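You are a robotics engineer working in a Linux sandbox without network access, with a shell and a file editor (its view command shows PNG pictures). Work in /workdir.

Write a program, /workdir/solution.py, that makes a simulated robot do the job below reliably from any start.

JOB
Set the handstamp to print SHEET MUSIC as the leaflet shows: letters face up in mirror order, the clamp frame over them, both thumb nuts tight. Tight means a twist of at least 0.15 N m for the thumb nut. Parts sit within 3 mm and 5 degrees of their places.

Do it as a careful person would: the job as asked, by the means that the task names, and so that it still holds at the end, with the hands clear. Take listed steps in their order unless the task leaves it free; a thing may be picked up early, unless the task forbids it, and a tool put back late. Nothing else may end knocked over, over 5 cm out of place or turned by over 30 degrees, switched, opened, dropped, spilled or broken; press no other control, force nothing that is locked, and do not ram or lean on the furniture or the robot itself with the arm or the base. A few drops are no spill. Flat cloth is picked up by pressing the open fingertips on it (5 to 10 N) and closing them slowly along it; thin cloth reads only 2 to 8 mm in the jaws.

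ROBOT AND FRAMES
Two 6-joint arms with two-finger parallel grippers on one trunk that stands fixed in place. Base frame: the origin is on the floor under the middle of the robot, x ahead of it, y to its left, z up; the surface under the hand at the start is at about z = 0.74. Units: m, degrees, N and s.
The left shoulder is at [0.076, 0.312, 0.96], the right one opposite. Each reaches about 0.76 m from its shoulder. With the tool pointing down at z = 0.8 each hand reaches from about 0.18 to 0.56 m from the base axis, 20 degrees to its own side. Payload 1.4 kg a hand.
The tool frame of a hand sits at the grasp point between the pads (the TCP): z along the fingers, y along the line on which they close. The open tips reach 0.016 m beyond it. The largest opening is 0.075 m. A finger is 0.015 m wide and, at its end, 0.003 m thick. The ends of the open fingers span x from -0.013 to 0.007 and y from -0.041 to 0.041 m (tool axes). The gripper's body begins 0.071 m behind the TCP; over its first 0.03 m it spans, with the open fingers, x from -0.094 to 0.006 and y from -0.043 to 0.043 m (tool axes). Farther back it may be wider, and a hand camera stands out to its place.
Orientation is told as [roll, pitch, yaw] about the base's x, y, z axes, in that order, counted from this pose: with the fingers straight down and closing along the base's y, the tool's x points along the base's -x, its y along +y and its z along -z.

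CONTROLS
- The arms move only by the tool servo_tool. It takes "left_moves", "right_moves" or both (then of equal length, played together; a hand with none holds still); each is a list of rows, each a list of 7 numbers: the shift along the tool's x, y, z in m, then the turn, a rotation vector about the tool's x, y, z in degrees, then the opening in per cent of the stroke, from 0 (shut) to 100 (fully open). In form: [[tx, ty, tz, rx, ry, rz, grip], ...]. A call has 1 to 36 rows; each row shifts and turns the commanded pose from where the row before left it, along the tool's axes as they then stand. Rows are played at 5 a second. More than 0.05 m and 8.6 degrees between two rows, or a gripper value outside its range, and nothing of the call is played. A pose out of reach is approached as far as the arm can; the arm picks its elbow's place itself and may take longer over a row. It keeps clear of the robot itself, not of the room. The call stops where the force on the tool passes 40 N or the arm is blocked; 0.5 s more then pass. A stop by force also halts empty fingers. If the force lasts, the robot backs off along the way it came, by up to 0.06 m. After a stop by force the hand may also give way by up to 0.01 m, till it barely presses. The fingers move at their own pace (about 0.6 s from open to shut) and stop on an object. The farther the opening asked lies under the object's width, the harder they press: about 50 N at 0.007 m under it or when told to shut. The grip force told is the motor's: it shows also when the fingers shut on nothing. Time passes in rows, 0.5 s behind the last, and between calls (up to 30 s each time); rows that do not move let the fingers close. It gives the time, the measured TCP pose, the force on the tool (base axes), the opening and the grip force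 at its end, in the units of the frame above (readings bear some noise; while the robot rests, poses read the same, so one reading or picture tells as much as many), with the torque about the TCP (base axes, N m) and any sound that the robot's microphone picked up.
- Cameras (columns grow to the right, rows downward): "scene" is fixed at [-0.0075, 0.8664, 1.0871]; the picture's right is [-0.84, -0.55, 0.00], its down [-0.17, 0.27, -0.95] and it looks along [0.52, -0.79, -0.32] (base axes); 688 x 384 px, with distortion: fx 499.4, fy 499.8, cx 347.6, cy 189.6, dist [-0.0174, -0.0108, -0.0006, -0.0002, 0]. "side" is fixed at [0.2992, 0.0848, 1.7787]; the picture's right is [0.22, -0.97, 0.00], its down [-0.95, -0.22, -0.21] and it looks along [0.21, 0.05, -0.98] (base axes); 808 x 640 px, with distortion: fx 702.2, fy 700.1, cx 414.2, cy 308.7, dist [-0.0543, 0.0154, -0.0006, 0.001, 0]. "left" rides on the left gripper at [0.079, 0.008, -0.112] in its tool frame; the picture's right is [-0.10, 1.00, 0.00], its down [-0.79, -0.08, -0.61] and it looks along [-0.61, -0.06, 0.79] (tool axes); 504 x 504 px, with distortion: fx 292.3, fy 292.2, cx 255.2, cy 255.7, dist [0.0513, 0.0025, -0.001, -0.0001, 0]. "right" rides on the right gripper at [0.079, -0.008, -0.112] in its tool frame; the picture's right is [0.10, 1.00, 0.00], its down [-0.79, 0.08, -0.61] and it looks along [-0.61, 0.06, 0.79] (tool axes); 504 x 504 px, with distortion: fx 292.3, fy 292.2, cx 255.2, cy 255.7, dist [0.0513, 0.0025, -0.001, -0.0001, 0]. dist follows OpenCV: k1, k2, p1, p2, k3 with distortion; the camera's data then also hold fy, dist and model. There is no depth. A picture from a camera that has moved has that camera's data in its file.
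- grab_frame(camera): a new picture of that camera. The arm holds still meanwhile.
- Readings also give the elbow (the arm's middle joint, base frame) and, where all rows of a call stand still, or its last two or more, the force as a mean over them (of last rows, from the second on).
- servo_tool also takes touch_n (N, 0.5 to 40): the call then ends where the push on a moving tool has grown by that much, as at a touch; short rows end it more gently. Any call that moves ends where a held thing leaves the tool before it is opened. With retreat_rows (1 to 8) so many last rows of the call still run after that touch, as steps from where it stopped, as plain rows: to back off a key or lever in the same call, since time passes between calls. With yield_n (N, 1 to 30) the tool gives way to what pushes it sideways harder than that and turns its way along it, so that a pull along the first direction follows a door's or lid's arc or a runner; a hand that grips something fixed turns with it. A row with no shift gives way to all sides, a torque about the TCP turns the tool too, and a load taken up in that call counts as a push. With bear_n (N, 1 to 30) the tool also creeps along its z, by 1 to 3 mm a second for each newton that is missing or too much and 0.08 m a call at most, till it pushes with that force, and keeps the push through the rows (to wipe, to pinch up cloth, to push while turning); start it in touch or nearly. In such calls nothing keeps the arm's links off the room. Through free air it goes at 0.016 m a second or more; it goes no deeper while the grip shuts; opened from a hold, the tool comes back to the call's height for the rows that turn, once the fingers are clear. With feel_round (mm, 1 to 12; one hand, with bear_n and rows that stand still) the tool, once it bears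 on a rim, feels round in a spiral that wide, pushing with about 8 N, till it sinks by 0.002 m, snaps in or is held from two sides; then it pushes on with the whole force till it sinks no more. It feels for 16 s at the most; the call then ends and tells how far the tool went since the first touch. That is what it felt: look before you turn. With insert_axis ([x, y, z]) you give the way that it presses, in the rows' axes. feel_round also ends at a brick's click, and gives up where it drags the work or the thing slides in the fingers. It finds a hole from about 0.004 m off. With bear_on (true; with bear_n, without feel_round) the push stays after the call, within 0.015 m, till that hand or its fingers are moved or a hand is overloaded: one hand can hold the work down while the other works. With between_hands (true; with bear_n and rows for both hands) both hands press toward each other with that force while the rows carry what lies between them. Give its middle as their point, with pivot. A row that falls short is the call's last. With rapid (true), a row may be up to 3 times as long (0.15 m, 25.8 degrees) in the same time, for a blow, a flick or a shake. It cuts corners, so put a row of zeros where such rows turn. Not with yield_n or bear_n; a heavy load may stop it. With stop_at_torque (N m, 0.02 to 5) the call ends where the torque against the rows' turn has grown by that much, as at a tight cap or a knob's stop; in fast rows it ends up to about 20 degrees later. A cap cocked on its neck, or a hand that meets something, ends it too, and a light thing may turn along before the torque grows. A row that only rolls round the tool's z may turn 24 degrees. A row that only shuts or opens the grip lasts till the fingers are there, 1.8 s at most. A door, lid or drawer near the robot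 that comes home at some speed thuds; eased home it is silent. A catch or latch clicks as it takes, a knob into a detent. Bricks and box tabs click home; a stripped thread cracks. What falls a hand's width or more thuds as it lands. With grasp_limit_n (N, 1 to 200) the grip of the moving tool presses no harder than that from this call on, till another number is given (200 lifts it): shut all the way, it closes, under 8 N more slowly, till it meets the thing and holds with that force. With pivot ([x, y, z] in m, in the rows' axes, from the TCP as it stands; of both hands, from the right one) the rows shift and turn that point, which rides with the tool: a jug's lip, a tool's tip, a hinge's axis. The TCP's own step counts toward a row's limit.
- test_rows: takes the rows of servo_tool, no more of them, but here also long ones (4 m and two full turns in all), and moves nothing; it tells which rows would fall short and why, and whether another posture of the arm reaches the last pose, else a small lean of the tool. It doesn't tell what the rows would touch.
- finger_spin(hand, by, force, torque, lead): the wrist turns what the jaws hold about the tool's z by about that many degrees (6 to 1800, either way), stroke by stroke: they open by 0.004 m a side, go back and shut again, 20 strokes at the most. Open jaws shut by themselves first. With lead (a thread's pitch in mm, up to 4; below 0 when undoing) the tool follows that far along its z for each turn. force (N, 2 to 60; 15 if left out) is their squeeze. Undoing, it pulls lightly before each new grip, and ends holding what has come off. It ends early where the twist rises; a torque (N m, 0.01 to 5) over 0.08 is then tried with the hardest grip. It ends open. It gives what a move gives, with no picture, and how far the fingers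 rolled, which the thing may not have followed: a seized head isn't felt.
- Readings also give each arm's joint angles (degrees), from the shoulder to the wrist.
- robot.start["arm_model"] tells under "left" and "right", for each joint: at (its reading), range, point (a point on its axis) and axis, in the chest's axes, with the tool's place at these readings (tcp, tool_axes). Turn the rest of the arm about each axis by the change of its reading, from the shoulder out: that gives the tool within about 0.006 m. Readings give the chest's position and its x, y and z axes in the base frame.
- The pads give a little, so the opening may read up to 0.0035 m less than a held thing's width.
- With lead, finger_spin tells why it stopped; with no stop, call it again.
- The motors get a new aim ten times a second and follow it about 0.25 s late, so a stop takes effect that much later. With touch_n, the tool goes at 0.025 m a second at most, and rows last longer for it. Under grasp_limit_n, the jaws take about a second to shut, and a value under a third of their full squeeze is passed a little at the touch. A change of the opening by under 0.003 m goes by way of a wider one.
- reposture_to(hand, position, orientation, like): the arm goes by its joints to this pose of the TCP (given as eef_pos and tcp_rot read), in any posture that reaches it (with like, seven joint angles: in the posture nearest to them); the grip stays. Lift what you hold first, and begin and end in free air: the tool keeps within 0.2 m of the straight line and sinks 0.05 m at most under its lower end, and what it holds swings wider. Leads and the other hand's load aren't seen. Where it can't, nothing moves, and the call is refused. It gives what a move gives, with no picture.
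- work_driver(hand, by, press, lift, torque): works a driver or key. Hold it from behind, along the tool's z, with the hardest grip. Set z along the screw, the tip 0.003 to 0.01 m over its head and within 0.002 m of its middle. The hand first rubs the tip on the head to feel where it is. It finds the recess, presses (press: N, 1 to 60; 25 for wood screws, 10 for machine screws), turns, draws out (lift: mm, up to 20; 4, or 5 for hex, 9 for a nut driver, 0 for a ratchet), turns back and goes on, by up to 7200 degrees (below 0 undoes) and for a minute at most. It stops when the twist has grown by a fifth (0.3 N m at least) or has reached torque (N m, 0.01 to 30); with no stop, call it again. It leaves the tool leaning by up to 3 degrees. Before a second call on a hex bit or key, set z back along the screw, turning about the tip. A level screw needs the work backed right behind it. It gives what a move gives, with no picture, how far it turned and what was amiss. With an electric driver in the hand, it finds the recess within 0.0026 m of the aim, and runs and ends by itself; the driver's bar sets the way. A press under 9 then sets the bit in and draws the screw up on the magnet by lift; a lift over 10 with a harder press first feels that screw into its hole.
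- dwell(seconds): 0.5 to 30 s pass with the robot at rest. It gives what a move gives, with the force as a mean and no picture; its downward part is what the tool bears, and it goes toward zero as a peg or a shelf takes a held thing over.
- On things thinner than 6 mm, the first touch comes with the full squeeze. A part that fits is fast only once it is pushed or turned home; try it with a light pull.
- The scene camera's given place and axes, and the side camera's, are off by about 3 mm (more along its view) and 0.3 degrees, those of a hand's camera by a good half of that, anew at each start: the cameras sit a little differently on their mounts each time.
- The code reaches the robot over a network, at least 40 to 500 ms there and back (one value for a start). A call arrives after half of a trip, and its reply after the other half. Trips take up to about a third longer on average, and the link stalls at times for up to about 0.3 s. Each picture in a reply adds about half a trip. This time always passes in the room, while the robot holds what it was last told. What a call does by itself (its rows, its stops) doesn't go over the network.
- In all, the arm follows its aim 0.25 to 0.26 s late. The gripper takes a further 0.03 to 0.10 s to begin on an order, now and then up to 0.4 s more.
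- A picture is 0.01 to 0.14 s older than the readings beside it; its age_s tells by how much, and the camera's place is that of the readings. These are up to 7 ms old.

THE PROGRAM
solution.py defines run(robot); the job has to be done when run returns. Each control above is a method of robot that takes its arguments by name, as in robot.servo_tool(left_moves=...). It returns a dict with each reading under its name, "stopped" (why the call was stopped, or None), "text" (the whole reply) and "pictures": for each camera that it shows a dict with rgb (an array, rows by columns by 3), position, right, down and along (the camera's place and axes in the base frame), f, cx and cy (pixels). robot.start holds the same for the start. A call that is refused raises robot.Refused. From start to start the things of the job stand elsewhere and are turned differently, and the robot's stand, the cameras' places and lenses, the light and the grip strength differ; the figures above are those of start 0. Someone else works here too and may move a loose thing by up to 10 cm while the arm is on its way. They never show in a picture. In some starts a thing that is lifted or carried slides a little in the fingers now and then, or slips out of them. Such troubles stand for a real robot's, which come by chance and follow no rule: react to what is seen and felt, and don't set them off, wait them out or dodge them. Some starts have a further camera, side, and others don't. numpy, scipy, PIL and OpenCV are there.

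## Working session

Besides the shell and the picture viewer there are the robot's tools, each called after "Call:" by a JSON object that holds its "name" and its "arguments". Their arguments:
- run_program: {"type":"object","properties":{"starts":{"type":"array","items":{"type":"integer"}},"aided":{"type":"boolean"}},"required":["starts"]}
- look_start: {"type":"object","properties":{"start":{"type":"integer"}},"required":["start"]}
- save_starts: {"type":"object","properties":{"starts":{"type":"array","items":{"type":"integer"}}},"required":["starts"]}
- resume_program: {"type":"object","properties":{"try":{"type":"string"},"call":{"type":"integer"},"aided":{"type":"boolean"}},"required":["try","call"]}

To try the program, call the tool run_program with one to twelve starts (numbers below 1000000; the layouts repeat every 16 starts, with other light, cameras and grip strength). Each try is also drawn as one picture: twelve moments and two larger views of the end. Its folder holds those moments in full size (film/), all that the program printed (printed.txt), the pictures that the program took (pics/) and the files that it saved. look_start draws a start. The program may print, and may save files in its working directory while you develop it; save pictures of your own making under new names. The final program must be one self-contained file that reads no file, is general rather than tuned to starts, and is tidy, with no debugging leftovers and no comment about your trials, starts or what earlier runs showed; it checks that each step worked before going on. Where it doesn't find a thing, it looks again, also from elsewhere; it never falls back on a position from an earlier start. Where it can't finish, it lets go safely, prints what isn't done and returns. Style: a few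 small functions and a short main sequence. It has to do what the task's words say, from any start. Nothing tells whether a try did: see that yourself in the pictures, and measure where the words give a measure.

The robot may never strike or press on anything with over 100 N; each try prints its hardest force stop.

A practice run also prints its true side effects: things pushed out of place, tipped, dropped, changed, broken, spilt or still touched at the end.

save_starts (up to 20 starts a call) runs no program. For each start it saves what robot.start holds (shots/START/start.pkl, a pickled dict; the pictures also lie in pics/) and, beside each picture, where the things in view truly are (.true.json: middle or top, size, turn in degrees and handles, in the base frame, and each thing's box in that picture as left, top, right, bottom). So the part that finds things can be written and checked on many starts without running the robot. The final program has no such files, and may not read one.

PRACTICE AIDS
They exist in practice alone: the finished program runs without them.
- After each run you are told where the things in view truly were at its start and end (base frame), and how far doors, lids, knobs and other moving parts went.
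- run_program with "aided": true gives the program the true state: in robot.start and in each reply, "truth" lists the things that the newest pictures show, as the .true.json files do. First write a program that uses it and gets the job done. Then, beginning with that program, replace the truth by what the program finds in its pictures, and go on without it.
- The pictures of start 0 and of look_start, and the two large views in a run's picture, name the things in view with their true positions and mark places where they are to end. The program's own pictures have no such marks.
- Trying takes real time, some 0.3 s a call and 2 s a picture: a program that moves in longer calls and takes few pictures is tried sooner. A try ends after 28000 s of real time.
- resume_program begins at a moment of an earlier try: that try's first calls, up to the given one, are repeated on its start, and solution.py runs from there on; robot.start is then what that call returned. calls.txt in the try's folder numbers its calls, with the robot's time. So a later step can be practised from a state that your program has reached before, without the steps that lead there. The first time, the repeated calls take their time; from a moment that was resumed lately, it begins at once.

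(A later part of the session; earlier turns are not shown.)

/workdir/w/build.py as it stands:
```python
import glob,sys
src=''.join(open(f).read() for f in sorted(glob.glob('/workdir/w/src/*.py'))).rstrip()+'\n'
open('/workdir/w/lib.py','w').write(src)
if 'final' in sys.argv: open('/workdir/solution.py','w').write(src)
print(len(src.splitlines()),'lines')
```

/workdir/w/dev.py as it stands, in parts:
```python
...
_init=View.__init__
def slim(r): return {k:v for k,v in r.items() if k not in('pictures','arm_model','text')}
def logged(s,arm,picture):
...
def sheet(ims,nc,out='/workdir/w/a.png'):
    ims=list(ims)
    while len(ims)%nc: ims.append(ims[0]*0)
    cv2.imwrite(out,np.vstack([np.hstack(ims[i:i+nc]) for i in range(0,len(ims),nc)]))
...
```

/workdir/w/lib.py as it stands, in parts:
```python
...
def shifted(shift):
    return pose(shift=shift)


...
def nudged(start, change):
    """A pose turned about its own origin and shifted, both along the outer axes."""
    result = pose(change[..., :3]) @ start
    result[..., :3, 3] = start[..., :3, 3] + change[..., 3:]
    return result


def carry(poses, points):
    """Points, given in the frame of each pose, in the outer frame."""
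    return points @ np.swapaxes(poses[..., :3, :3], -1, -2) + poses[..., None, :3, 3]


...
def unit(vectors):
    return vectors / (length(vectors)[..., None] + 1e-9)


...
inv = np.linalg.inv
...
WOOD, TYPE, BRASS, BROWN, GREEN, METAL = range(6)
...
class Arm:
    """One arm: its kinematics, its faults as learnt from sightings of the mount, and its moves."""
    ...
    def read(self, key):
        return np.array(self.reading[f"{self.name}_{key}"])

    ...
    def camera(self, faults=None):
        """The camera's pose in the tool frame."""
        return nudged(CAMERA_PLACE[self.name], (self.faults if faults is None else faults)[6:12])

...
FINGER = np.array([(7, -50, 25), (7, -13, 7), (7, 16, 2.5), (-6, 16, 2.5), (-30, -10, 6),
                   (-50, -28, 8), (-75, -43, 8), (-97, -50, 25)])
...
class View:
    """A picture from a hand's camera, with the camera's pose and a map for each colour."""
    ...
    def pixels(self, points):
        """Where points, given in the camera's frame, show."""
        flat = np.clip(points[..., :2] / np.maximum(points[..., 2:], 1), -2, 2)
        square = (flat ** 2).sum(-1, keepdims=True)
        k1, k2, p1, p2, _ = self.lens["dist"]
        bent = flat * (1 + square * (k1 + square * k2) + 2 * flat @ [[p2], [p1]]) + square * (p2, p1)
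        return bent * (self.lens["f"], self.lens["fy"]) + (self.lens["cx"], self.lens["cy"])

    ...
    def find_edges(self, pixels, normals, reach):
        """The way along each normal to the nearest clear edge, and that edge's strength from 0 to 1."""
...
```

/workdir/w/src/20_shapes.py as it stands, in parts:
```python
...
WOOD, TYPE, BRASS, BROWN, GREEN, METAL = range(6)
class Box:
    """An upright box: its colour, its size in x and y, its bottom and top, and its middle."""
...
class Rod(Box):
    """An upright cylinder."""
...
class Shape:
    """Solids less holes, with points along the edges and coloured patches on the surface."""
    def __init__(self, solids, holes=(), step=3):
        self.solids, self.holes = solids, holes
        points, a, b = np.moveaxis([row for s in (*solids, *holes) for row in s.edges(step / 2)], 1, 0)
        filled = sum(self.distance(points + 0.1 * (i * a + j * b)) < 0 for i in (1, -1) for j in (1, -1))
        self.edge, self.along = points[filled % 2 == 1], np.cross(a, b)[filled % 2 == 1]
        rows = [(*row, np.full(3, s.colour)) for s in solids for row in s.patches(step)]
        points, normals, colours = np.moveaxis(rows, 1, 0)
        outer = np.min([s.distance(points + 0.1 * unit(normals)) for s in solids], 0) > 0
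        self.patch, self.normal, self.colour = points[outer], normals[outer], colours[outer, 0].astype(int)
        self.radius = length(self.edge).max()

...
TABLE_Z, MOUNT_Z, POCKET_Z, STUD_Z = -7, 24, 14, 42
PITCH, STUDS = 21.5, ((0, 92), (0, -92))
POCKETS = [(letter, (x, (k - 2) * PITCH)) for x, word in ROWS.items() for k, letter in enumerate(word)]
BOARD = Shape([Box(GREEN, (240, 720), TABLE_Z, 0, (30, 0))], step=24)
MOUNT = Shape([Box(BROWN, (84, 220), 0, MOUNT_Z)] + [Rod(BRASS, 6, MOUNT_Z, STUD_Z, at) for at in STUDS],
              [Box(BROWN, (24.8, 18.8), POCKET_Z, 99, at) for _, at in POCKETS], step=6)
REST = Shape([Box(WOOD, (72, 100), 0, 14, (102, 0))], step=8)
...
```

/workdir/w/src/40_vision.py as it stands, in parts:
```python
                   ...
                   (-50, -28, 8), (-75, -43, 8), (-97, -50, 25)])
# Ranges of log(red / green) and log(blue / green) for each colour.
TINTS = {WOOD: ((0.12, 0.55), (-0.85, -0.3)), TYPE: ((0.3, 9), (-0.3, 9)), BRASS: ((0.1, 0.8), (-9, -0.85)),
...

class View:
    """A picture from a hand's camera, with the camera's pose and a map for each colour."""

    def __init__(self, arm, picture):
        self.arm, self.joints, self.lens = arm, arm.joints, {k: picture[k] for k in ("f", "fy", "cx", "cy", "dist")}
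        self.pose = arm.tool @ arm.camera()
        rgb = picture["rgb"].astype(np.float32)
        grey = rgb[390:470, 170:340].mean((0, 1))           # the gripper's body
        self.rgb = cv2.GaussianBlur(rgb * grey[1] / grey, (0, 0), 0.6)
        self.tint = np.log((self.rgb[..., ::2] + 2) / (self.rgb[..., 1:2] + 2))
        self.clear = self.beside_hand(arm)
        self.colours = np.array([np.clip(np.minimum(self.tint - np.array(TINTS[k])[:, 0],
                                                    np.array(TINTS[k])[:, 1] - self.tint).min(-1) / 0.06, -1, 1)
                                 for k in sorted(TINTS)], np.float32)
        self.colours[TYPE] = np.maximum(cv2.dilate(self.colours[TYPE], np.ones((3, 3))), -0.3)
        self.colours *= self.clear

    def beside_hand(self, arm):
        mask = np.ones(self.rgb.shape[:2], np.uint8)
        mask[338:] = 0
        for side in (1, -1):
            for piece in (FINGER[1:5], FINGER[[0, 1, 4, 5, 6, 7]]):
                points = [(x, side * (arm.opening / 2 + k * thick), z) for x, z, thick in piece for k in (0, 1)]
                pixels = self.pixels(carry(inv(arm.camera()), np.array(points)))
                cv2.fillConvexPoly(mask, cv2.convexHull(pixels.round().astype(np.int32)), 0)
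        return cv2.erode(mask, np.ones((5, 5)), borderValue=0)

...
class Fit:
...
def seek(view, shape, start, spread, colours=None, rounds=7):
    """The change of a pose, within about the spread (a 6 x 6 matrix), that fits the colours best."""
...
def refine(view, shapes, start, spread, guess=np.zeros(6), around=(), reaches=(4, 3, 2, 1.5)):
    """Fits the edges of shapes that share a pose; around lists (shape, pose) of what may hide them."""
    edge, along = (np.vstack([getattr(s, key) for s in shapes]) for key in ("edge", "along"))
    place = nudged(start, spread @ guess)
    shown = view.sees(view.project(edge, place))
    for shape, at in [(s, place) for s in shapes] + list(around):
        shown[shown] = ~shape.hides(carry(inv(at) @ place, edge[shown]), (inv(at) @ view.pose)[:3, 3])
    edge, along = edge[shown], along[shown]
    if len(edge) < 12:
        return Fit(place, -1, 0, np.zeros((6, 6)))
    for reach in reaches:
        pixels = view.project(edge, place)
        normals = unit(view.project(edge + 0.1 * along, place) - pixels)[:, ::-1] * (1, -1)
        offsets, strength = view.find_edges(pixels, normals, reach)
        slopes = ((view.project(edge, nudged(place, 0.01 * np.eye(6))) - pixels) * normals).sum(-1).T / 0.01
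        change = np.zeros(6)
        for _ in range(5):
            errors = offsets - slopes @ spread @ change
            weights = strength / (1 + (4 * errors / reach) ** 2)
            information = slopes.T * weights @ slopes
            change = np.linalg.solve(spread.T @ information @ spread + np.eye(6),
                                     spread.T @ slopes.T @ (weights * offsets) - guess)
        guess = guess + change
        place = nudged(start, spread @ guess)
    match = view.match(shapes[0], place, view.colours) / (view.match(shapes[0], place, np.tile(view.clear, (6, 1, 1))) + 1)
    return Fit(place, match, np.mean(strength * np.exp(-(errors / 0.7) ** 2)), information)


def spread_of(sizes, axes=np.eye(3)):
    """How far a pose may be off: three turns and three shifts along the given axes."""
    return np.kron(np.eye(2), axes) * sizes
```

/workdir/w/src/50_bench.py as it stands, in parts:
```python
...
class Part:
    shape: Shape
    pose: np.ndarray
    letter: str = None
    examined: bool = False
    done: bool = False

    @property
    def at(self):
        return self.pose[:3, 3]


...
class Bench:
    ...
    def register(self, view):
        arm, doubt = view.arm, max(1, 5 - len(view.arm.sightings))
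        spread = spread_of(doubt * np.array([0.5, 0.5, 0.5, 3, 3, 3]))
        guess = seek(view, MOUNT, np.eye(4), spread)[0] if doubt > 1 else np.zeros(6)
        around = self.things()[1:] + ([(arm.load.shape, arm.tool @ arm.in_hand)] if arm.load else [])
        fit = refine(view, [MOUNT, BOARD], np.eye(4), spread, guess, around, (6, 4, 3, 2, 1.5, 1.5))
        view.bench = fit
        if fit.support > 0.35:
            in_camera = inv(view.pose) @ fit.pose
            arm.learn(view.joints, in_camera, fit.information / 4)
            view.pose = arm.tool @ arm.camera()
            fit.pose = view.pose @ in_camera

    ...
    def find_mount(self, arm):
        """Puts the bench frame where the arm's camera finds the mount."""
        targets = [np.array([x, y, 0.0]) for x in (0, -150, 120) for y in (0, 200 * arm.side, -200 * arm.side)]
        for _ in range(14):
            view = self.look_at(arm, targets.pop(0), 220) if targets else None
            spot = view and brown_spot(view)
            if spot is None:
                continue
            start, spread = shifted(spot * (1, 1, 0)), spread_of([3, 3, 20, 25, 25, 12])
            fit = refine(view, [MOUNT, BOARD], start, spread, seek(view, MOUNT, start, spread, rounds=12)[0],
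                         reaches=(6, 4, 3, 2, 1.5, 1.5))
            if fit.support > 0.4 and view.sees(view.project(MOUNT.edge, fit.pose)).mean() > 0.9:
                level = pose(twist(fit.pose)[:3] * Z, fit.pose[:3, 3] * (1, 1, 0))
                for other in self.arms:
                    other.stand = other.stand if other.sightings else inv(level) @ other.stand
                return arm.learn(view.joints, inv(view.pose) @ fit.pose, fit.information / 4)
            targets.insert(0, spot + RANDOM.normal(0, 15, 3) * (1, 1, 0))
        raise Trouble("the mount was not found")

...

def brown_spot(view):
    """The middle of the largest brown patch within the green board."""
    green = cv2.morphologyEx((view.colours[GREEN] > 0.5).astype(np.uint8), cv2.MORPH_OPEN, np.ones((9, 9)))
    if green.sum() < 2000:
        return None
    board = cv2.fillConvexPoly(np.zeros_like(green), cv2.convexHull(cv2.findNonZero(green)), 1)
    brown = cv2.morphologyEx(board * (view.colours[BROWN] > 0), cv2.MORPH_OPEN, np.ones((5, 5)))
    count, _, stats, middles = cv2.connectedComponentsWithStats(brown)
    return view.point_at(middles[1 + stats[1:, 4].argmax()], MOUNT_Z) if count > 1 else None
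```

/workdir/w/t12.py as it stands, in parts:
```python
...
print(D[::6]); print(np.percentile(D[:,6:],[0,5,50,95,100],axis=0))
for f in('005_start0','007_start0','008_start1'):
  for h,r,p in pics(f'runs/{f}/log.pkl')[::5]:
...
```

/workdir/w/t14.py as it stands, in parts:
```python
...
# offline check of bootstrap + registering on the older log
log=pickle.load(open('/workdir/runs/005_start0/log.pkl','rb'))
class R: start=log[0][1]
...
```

View /workdir/w/a.png

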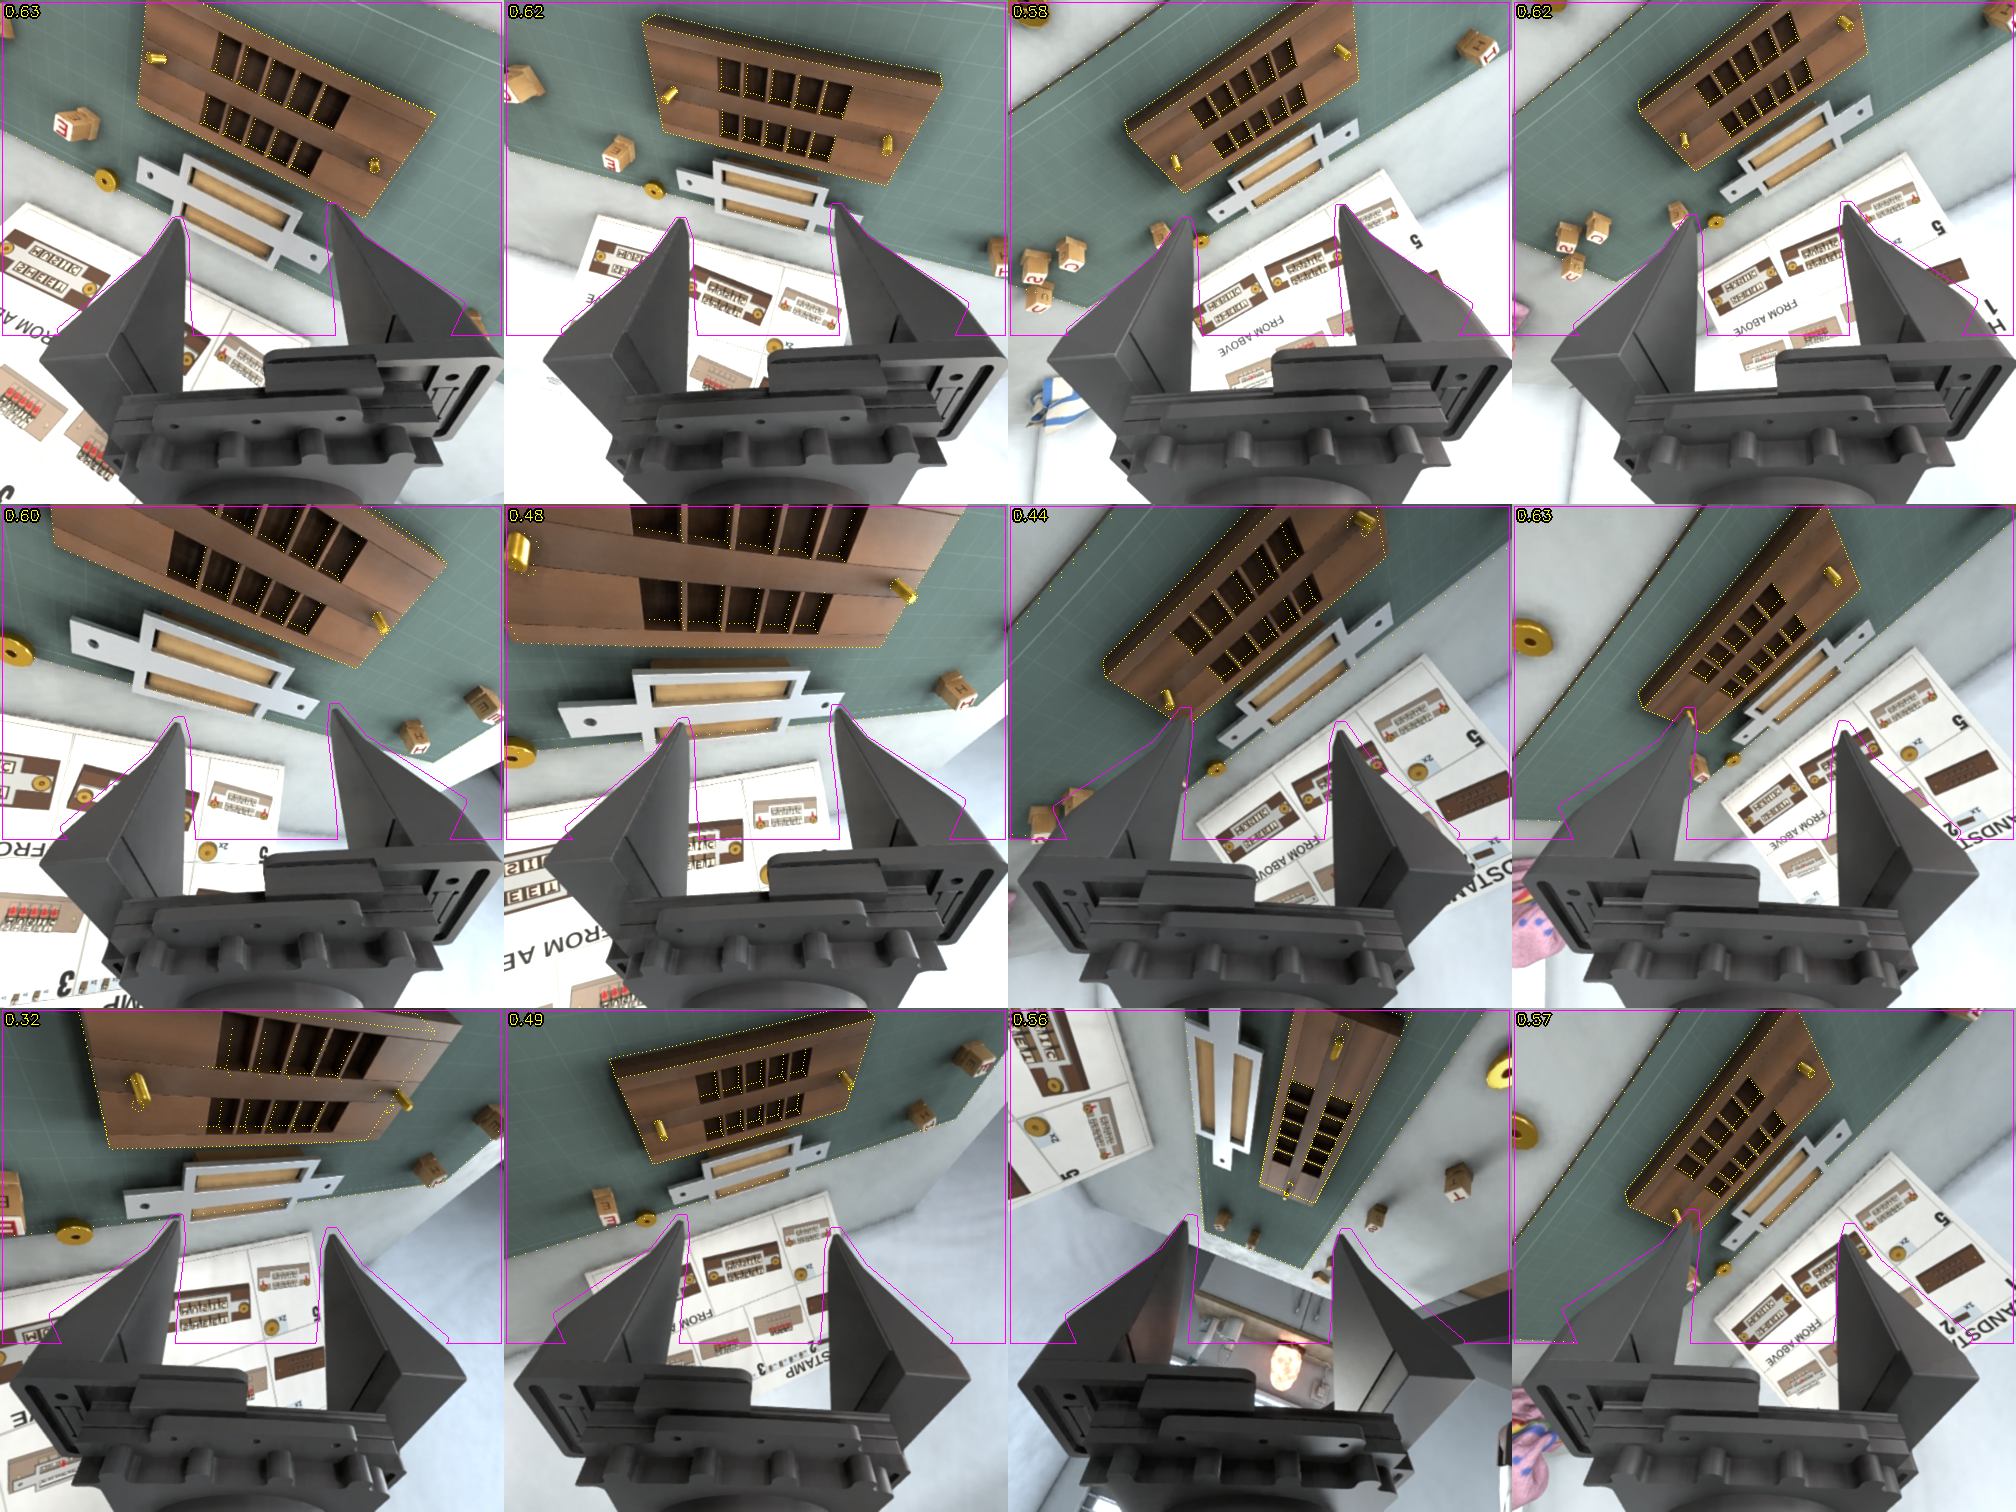

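```bash
cd /workdir/w; cat > t15.py <<'E'
from dev import *
ims=[]
pl=np.full((700,1400,3),255,np.uint8)
def put(t,c,k):
    for a,b in t: 
        x,y=int(250+a*350)+700*k,int(150-b*350)
        if 0<=x<1400 and 0<=y<700: pl[y,x]=c
for f,ids in(('005_start0',(3,24,25,28,30)),('007_start0',(3,7,20)),('008_start1',(1,3,8,14))):
    log=pickle.load(open(f'/workdir/runs/{f}/log.pkl','rb'))
    P=[(e[1],e[2],e[3]['pictures'][e[1]]) for e in log if e[0]=='pic']
    for i in ids:
        h,r,p=P[i]; arm=Arm(Fake,h); arm.reading=r; v=View(arm,p)
        c=np.zeros((504,504,3),np.uint8)
        c[...,2]=np.clip(v.tint[...,0]*300+80,0,255); c[...,0]=np.clip(-v.tint[...,1]*200+40,0,255); 
        m=np.dstack([v.colours[WOOD],v.colours[BRASS],v.colours[BROWN]])*127+128
        ims.append(np.vstack([np.clip(v.rgb[:340,:,::-1],0,255).astype(np.uint8),m[:340].astype(np.uint8)]))
        k=v.clear>0; rgb=v.rgb[k][::3]; t=v.tint[k][::3]
        for (a,b),cc in zip(t,rgb):
            x,y=int(250+a*350)+700*(h=='right'),int(150-b*350)
            if 0<=x<1400 and 0<=y<700: pl[y,x]=cc[::-1]
for k in(0,1):
  for a in np.arange(-.4,1.3,.2): cv2.line(pl,(int(250+a*350)+700*k,0),(int(250+a*350)+700*k,699),(255,200,200),1); cv2.putText(pl,f'{a:.1f}',(int(250+a*350)+700*k,12),0,.4,(0,0,0))
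  for b in np.arange(-1.4,.3,.2): cv2.line(pl,(0,int(150-b*350)),(1399,int(150-b*350)),(255,200,200),1); cv2.putText(pl,f'{b:.1f}',(700*k,int(150-b*350)),0,.4,(0,0,0))
cv2.imwrite('b.png',pl)
sheet([cv2.resize(i,None,fx=.55,fy=.55,interpolation=cv2.INTER_AREA) for i in ims],6)
E
OMP_NUM_THREADS=1 python3 t15.py
```

```text
(no output)
```

View /workdir/w/a.png

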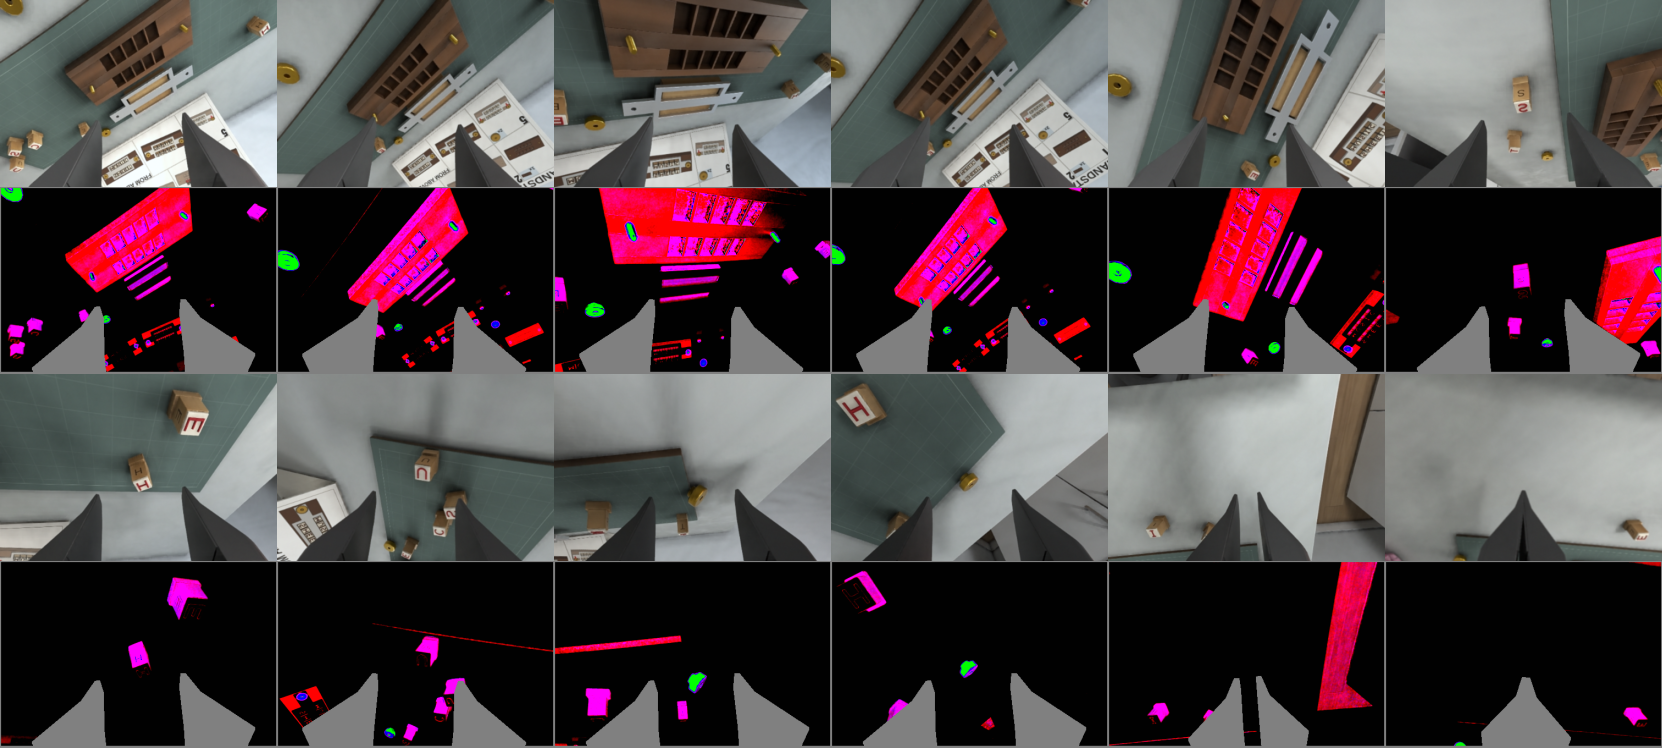

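View /workdir/w/b.png

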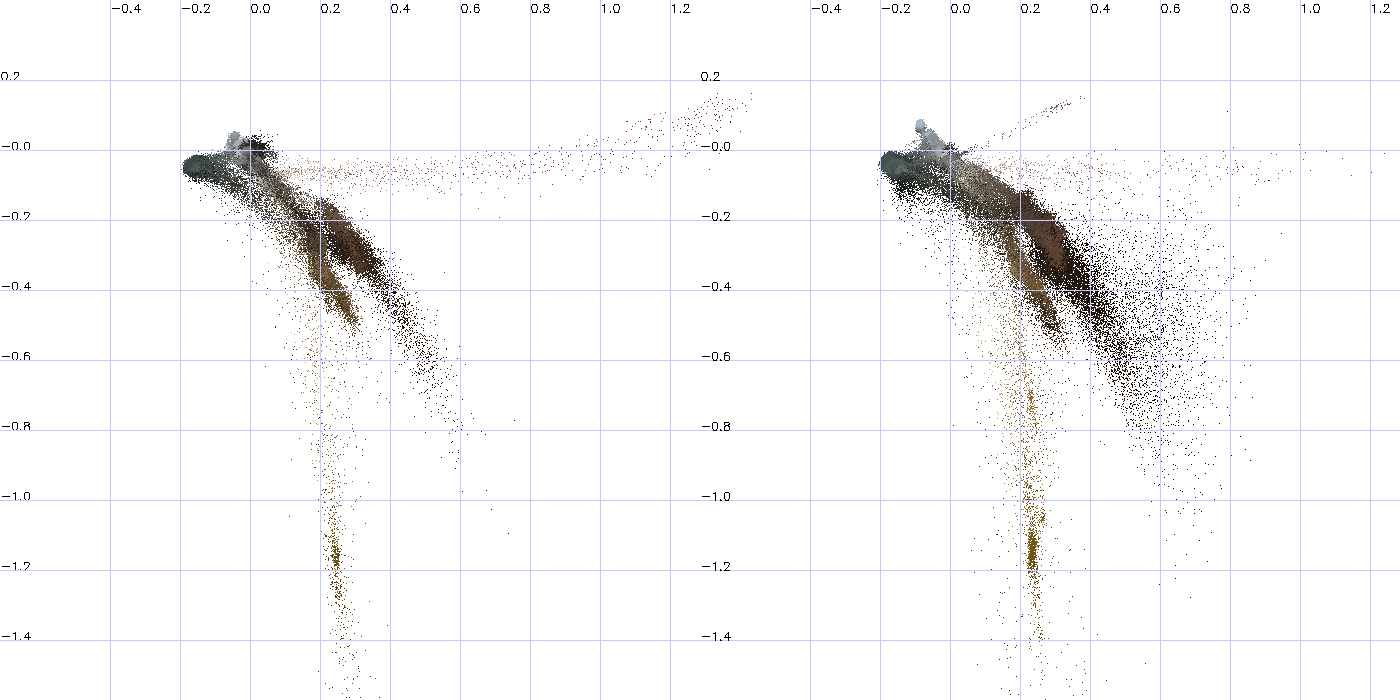

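```bash
cd /workdir/w; python3 - <<'E'
import re
def sub(f,a,b,n=1):
    s=open(f).read(); assert a in s,(f,a); open(f,'w').write(s.replace(a,b) if n==0 else s.replace(a,b,n))
f='src/40_vision.py'; s=open(f).read()
i=s.index('# Ranges of log'); j=s.index('class View')
s=s[:i]+'''# For each colour, the range of its hue (0 red, 90 yellow) and of its saturation.
TINTS = np.array([(52, 70, 0.2, 0.8), (-18, 25, 0.16, 9), (65, 100, 0.5, 9), (20, 58, 0.07, 9),
                  (140, 195, 0.09, 0.4), (-999, 999, -9, 0.13)], np.float32)


'''+s[j:]
i=s.index('        self.tint = '); j=s.index('    def beside_hand')
s=s[:i]+'''        red, blue = (np.log((self.rgb[..., k] + 2) / (self.rgb[..., 1] + 2)) for k in (0, 2))
        hue, saturation = (np.degrees(np.arctan2(-blue, red)) + 90) % 360 - 90, np.hypot(red, blue)
        self.colours = np.clip([np.minimum(np.minimum(hue - a, b - hue) / 4, np.minimum(saturation - c, d - saturation) / 0.05)
                                for a, b, c, d in TINTS], -1, 1)
        self.colours[TYPE] = np.maximum(self.colours[TYPE], np.minimum(self.colours[METAL], 0.1))
        self.clear = self.beside_hand(arm)
        self.colours *= self.clear

'''+s[j:]
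open(f,'w').write(s)
sub('src/20_shapes.py','points[filled % 2 == 1], np.cross(a, b)[filled % 2 == 1]','points[filled == 1], np.cross(a, b)[filled == 1]')
sub('src/20_shapes.py','MOUNT = Shape([Box(BROWN, (84, 220), 0, MOUNT_Z)] + [Rod(BRASS, 6, MOUNT_Z, STUD_Z, at) for at in STUDS],\n              [Box(BROWN, (24.8, 18.8), POCKET_Z, 99, at) for _, at in POCKETS], step=6)',
'SLAB = Shape([Box(BROWN, (84, 220), 0, MOUNT_Z)] + [Rod(BRASS, 6, MOUNT_Z, STUD_Z, at) for at in STUDS], step=7)\nMOUNT = Shape(SLAB.solids, [Box(BROWN, (24.8, 18.8), POCKET_Z, 99, at) for _, at in POCKETS], step=6)')
f='src/50_bench.py'
sub(f,'''        spread = spread_of(doubt * np.array([0.5, 0.5, 0.5, 3, 3, 3]))
        guess = seek(view, MOUNT, np.eye(4), spread)[0] if doubt > 1 else np.zeros(6)
''','')
sub(f,'''        fit = refine(view, [MOUNT, BOARD], np.eye(4), spread, guess, around, (6, 4, 3, 2, 1.5, 1.5))
''','''        fit = fit_mount(view, np.eye(4), doubt * np.array([0.5, 0.5, 0.5, 3, 3, 3]), around)
''')
sub(f,'''            start, spread = shifted(spot * (1, 1, 0)), spread_of([3, 3, 20, 25, 25, 12])
            fit = refine(view, [MOUNT, BOARD], start, spread, seek(view, MOUNT, start, spread, rounds=12)[0],
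                         reaches=(6, 4, 3, 2, 1.5, 1.5))
''','''            fit = fit_mount(view, shifted(spot * (1, 1, 0)), [3, 3, 20, 25, 25, 12])
''')
sub(f,'def brown_spot','''def fit_mount(view, start, sizes, around=()):
    """Fits the outer edges first, since one pocket is easily taken for the next."""
    spread, best = spread_of(sizes), None
    for attempt in range(4):
        guess = seek(view, SLAB, start, spread, rounds=10)[0] if attempt or sizes[3] > 3 else np.zeros(6)
        guess = refine(view, [SLAB, BOARD], start, spread, guess, around, (10, 8, 6, 4, 3)).change
        fit = refine(view, [MOUNT, BOARD], start, spread, guess, around, (3, 2, 1.5, 1.5))
        best = fit if best is None or fit.support > best.support else best
        if best.support > 0.6 or best.support == 0:
            break
    return best


def brown_spot''')
f='src/40_vision.py'
sub(f,'    pose: np.ndarray\n    match','    pose: np.ndarray\n    change: np.ndarray      # from the starting pose, in units of the spread\n    match')
sub(f,'Fit(place, -1,','Fit(place, guess, -1,'); sub(f,'Fit(place, match,','Fit(place, guess, match,')
sub('t14.py','''        start, spread = shifted(spot * (1, 1, 0)), spread_of([3, 3, 20, 25, 25, 12])
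        fit = refine(view, [MOUNT, BOARD], start, spread, seek(view, MOUNT, start, spread, rounds=12)[0],reaches=(6, 4, 3, 2, 1.5, 1.5))
''','''        fit = fit_mount(view, shifted(spot * (1, 1, 0)), [3, 3, 20, 25, 25, 12])
''')
E
cat > ed.py <<'E'
def sub(f,a,b):
    f='/workdir/w/'+f; s=open(f).read(); assert s.count(a)==1,(f,s.count(a),a); open(f,'w').write(s.replace(a,b))
def between(f,a,b,new):
    f='/workdir/w/'+f; s=open(f).read(); assert s.count(a)==1,(f,s.count(a),a); i=s.index(a); j=s.index(b,i+len(a)) if b else len(s); open(f,'w').write(s[:i]+new+s[j:])
E
python3 build.py; OMP_NUM_THREADS=1 python3 t14.py
```

```text
656 lines
boot left [ -2.37   0.89   3.62 -19.98 146.4   -1.6 ] 0.7470937223637832 0.9840393789008097 0.691304347826087
left [ 0.52  0.78  0.2   1.7  -2.71  0.39] [ 0.17  0.14  0.12  0.02 -0.17  0.02] 0.74 0.98 0.36
left [-0.59 -0.03 -0.22  1.13 -2.78 -0.21] [-0.18 -0.04 -0.12  0.41 -1.06 -0.69] 0.71 0.94 0.37
left [-0.38 -0.65 -0.11  2.21  1.58  0.46] [-0.13 -0.12 -0.04  0.62  0.36 -0.31] 0.73 0.93 0.38
left [-0.16 -0.02  0.21  1.15  1.39 -1.07] [-0.13 -0.03  0.14  0.77  0.91 -0.95] 0.79 0.93 0.1
left [ 0.14 -0.    0.14  0.28  1.49 -0.24] [ 0.1  -0.02  0.12  0.3   0.8  -0.29] 0.83 0.97 0.09
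left [ 0.15 -0.14 -0.15 -0.64 -1.14 -0.1 ] [ 0.09 -0.08 -0.12 -0.49 -0.66  0.04] 0.79 0.96 0.08
left [ 0.23 -0.08 -0.23  0.42 -0.18  1.05] [ 0.17 -0.09 -0.18  0.17 -0.15  0.68] 0.89 0.99 0.08
left [ 0.09 -0.32 -0.15  0.19 -0.77 -0.55] [ 0.08 -0.23 -0.11  0.07 -0.61 -0.43] 0.87 0.96 0.08
left [-0.19 -0.28  0.03  1.6   0.06  0.39] [-0.11 -0.2   0.05  0.86  0.18  0.02] 0.74 0.92 0.09
left [-0.22 -0.18  0.27  1.77  0.09 -0.11] [-0.17 -0.18  0.23  1.16  0.18 -0.47] 0.77 0.93 0.09
left [ 0.19  0.35 -0.13 -0.49  0.48  0.92] [ 0.14  0.27 -0.1  -0.43  0.34  0.79] 0.73 0.95 0.08
left [ 0.01 -0.07 -0.02  1.09 -0.35 -0.25] [ 0.02 -0.07 -0.01  0.9  -0.3  -0.38] 0.78 0.93 0.09
left [-0.14 -0.12 -0.07 -0.39 -1.67  0.35] [-0.13 -0.1  -0.06 -0.34 -1.25  0.25] 0.72 0.92 0.08
left [-0.09 -0.02  0.02  0.92  0.63 -0.14] [-0.08 -0.01  0.01  0.75  0.53 -0.17] 0.73 0.94 0.11
left [-0.06 -0.04 -0.04 -0.33 -0.9  -0.4 ] [-0.05 -0.03 -0.04 -0.28 -0.77 -0.37] 0.75 0.95 0.09
left [-0.23  0.06  0.06  0.76 -0.11 -0.12] [-0.2   0.04  0.05  0.68 -0.1  -0.16] 0.72 0.92 0.1
left [ 0.12  0.05 -0.12 -0.85 -0.45  0.31] [ 0.11  0.05 -0.11 -0.74 -0.41  0.28] 0.76 0.93 0.1
left [-0.05 -0.02  0.02  0.29  0.39  0.71] [-0.04 -0.01  0.02  0.24  0.35  0.64] 0.81 0.98 0.08
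left [-0.09  0.15  0.02  0.52  1.41  0.1 ] [-0.08  0.14  0.02  0.42  1.22  0.09] 0.69 0.97 0.09
left [ 0.18  0.14 -0.28 -0.2  -0.17 -0.08] [ 0.16  0.09 -0.26 -0.12 -0.09 -0.03] 0.7 0.96 0.09
left [ 0.07 -0.06 -0.19  0.06  1.99  0.21] [ 0.07 -0.05 -0.18  0.09  1.75  0.2 ] 0.76 0.95 0.08
boot right [ -2.47   4.58  -6.93   1.98 -14.29 -11.28] 0.7225679661015317 0.9274495014890682 0.941304347826087
right [ 1.33 -1.49  0.02  0.54  4.48  4.88] [ 0.03 -0.2   0.08  0.6   0.26 -0.09] 0.68 0.92 0.31
right [ 0.11 -0.08 -0.06  0.69 -0.18  0.63] [ 0.04 -0.02 -0.04  0.26 -0.09  0.09] 0.71 0.9 0.3
right [ 0.14 -0.32  0.09  2.71  1.69  2.36] [ 0.01 -0.09  0.03  0.35  0.15  0.76] 0.82 0.92 0.26
right [-0.16 -0.03  0.05 -1.24  1.01 -0.2 ] [-0.11 -0.02  0.03 -0.67  0.64  0.01] 0.69 0.9 0.08
right [-0.01 -0.39 -0.05  3.29 -0.61 -0.18] [-0.01 -0.18  0.02  0.53 -0.   -0.36] 0.89 0.93 0.08
right [ 0.   -0.04  0.17 -0.51  1.73  0.01] [-0.01 -0.04  0.14 -0.39  1.3   0.05] 0.7 0.91 0.09
right [0.08 0.02 0.08 0.36 0.76 0.08] [0.05 0.01 0.06 0.28 0.54 0.01] 0.73 0.93 0.09
right [ 0.1   0.06 -0.08 -0.13 -0.95 -0.55] [ 0.09  0.06 -0.08  0.02 -0.54 -0.43] 0.8 0.94 0.08
right [-0.05  0.03  0.3  -1.95  1.57 -0.1 ] [-0.04  0.    0.25 -1.47  1.3  -0.18] 0.72 0.92 0.1
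right [ 0.14  0.02  0.28 -1.55  1.82 -0.91] [ 0.12  0.02  0.25 -1.25  1.59 -0.76] 0.69 0.93 0.09
right [ 0.07  0.01 -0.02  0.62 -0.08  0.72] [ 0.06  0.01 -0.02  0.43 -0.1   0.54] 0.67 0.88 0.09
right [ 0.11 -0.13  0.2  -1.21  1.51 -0.04] [ 0.1  -0.11  0.18 -1.05  1.25 -0.03] 0.7 0.94 0.11
right [ 0.05  0.07 -0.16  0.86 -0.71  1.  ] [ 0.06  0.07 -0.13  0.66 -0.58  0.85] 0.73 0.94 0.12
right [ 0.07 -0.14  0.35 -1.5   2.43  0.07] [ 0.07 -0.14  0.31 -1.11  2.02 -0.06] 0.72 0.91 0.13
right [ 0.11  0.13 -0.06  1.17 -0.45 -1.06] [ 0.1   0.14 -0.05  0.86 -0.26 -0.87] 0.72 0.93 0.09
right [ 0.01 -0.1   0.04 -0.83  1.36  0.33] [-0.   -0.09  0.03 -0.72  1.17  0.3 ] 0.68 0.9 0.1
right [-0.33  0.1  -0.06 -1.48 -1.3  -2.51] [-0.29  0.08 -0.06 -1.06 -0.89 -2.2 ] 0.71 0.92 0.09
right [-0.09 -0.02  0.03  0.65 -0.85 -1.54] [-0.07 -0.01  0.01  0.55 -0.61 -1.19] 0.86 0.99 0.09
right [-0.09 -0.18  0.03  1.11 -0.61  0.26] [-0.07 -0.13  0.03  0.9  -0.46  0.19] 0.68 0.89 0.09
right [ 0.16  0.13 -0.23  1.01 -1.4   1.94] [ 0.13  0.19 -0.2   0.52 -1.35  1.65] 0.76 0.91 0.1
right [ 0.15 -0.06 -0.08  1.61  0.11  0.32] [ 0.13 -0.06 -0.07  1.46  0.09  0.29] 0.62 0.91 0.1
[ -0.     0.55   0.51  -0.14   1.59  -3.41  -0.11   0.01   0.02  -1.64  -0.07  -2.83   0.23  -0.57   2.86 -13.08 -31.57   0.71]
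[ -0.     0.15  -0.54  -3.79  -1.57  -3.65  -0.11  -0.09  -0.07   1.82   0.62  -0.42  -0.47   0.41  -4.01 -47.78   6.67   3.18]
```

```bash
cd /workdir/w; cat > t16.py <<'E'
from dev import *
ims=[]
for i,h in((6,'left'),(10,'left'),(9,'right'),(3,'right')):
    s=pickle.load(open(f'/workdir/shots/{i}/start.pkl','rb')); arm=Arm(Fake,h); arm.reading=s; v=View(arm,s['pictures'][h])
    for side in(1,-1):
        pts=np.array([(x,side*(37.5+k*t),z) for x,z,t in FINGER for k in(0,1)]); u=v.pixels(carry(inv(arm.camera()),pts))
        c=u[4]+(0,35); S=4
        im=cv2.warpAffine(np.clip(v.rgb[:,:,::-1]*1.6,0,255).astype(np.uint8),np.array([[S,0,200-S*c[0]],[0,S,200-S*c[1]]]),(400,400),flags=cv2.INTER_CUBIC)
        for k,a in enumerate((u-c)*S+200): cv2.circle(im,tuple(a.round().astype(int).tolist()),2,(0,0,255) if k%2 else (0,255,0),-1)
        ims.append(im)
sheet(ims,4)
E
OMP_NUM_THREADS=1 python3 t16.py
```

```text
(no output)
```

View /workdir/w/a.png

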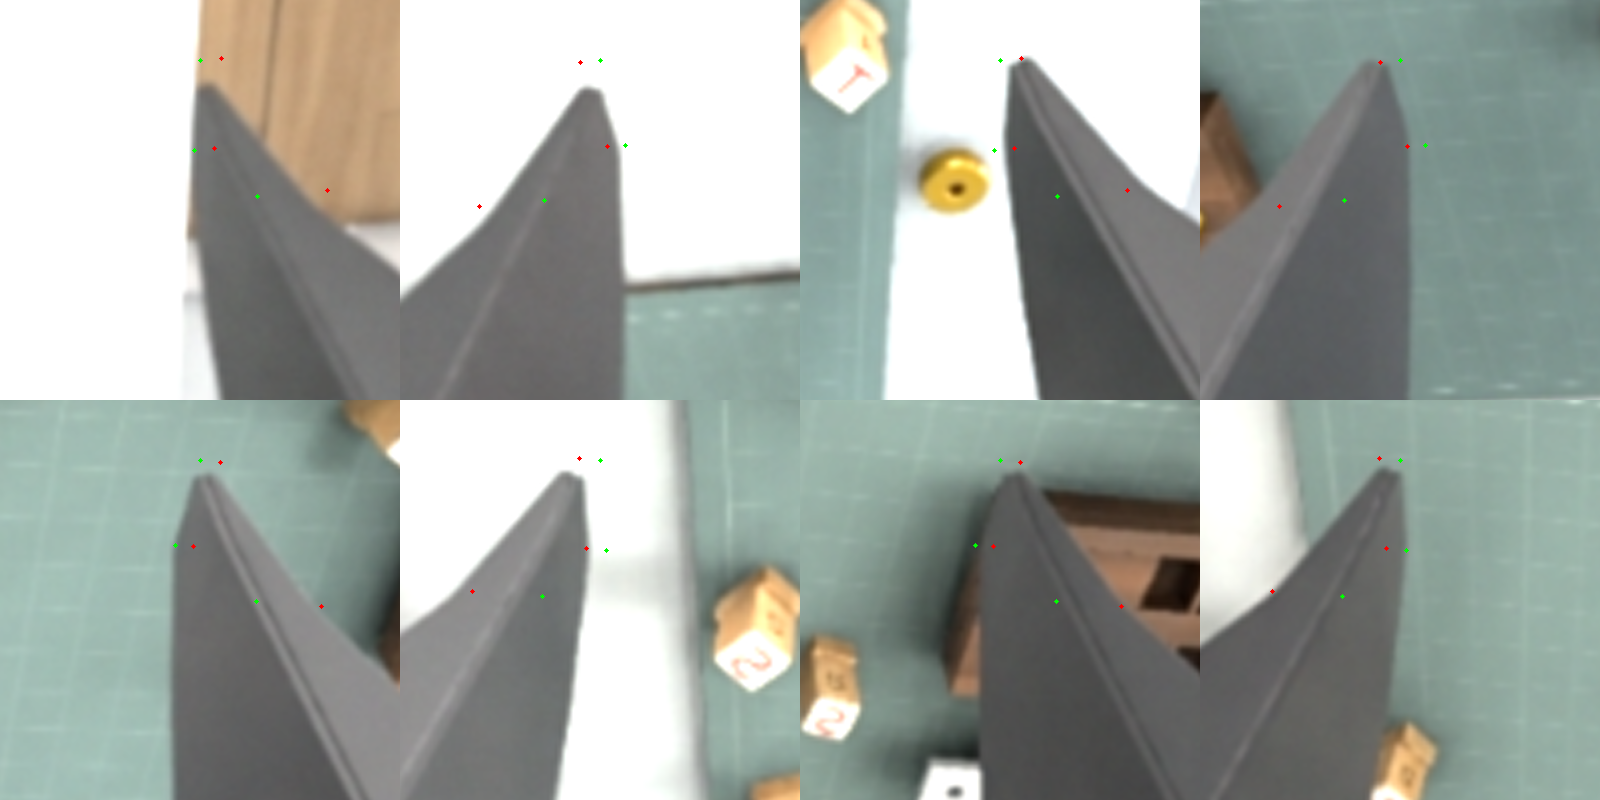

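```bash
cd /workdir/w; cat > t17.py <<'E'
from dev import *
V=[]
for i in list(range(32))+[1000,1001,55555,777777]:
    s=pickle.load(open(f'/workdir/shots/{i}/start.pkl','rb'))
    for h in('left','right'):
        arm=Arm(Fake,h); arm.reading=s; v=View(arm,s['pictures'][h]); v.colours=None; v.cam=arm.camera(); v.z=np.zeros(6); v.h=h
        p=s['pictures'][h]; C=shifted(1000*np.array(p['position'])); C[:3,:3]=np.array([p['right'],p['down'],p['along']]).T
        v.given=(inv(arm.tool)@C)[:3,3]-v.cam[:3,3]; V.append(v)
def model(d):
    P=np.array([(7,d[0],-30),(7,d[1],d[2]),(7,d[3],d[4]),(d[5],d[6],d[4]),(d[7],37.5,16),(-30,d[8],-10)])
    cnt=[10,14,3,5,14]; E=[];A=[]
    for a,b,n in zip(P,P[1:],cnt):
        E+=list(a+(b-a)*((np.arange(n)+1)/(n+1))[:,None]); A+=[unit(b-a)]*n
    E=np.array(E);A=np.array(A); return np.vstack([E,E*(1,-1,1)]),np.vstack([A,A*(1,-1,1)])
d=np.array([53,44.5,-13,40,15.5,7,37.5,-6,37.5]); S=np.array([.2,.2,.2,1.7,1.7,1.7])
def px(v,z,E): return v.pixels(carry(inv(nudged(v.cam,z)),E))
for it,R in enumerate((10,8,5,3,2,2,1.5,1.5)):
    E,A=model(d); Ms=[]
    for v in V:
        u=px(v,v.z,E); n=unit(px(v,v.z,E+.1*A)-u)[:,::-1]*(1,-1); o,w=v.find_edges(u,n,R); q=u+n*o[:,None]
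        v.z=least_squares(lambda z:np.r_[((px(v,z,E)-q)*n).sum(1)*w,z/S*.3],v.z,loss='cauchy',f_scale=R/4).x; Ms.append((q,n,w))
    if it>1:
        zm=np.mean([v.z for v in V],0)
        for v in V: v.z=v.z-np.mean([x.z for x in V if x.h==v.h],0)*0-zm*np.array([0,1,0,1,0,1])
        d0=d; d=least_squares(lambda d:np.concatenate([((px(v,v.z,model(d)[0])-q)*n).sum(1)*w for v,(q,n,w) in zip(V,Ms)]+[(d-d0)*[1,1,1,1,1,30,1,3,1]]),d,loss='cauchy',f_scale=R/4).x
    print(R,d,np.median(np.concatenate([abs(((px(v,v.z,model(d)[0])-q)*n).sum(1)) for v,(q,n,w) in zip(V,Ms)])))
for h in('left','right'):
    Zs=np.array([v.z for v in V if v.h==h]); G=np.array([v.given for v in V if v.h==h]); print(h,Zs.mean(0),Zs.std(0),G.std(0),[np.corrcoef(Zs[:,3+k],G[:,k])[0,1].round(2) for k in range(3)])
print(V[0].z,V[1].z,V[0].given,V[1].given)
E
OMP_NUM_THREADS=1 python3 t17.py
```

```text
10 [ 53.   44.5 -13.   40.   15.5   7.   37.5  -6.   37.5] 0.4258593107777465
8 [ 53.   44.5 -13.   40.   15.5   7.   37.5  -6.   37.5] 0.39530021175265573
5 [ 51.89  44.7  -12.89  39.79  14.09   6.99  37.25  -5.49  38.55] 0.1709184240926901
3 [ 51.95  44.56 -12.43  39.73  14.45   6.49  37.31  -5.45  38.51] 0.13462141866185295
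2 [ 51.93  44.54 -12.38  39.74  14.42   6.47  37.31  -5.42  38.51] 0.12162630906257421
2 [ 51.93  44.54 -12.37  39.74  14.43   6.46  37.31  -5.4   38.51] 0.11898829370996758
1.5 [ 51.92  44.54 -12.37  39.73  14.53   6.33  37.33  -5.39  38.51] 0.11324509441365975
1.5 [ 51.92  44.54 -12.37  39.73  14.54   6.33  37.34  -5.38  38.51] 0.11433341830700933
left [-0.1   0.01 -0.06  0.18 -0.12 -0.  ] [0.1  0.09 0.09 1.44 0.94 1.29] [0.8  0.89 0.21] [np.float64(-0.16), np.float64(0.36), np.float64(-0.24)]
right [-0.01 -0.01  0.04 -0.18  0.4   0.  ] [0.15 0.16 0.13 1.34 1.   1.34] [0.3  0.37 0.18] [np.float64(-0.14), np.float64(-0.09), np.float64(-0.14)]
[-0.18 -0.1  -0.14 -1.73 -1.   -0.12] [-0.09 -0.11 -0.1   1.89 -0.04  0.51] [ 1.1  -0.69 -0.19] [-0.28 -0.35 -0.35]
```

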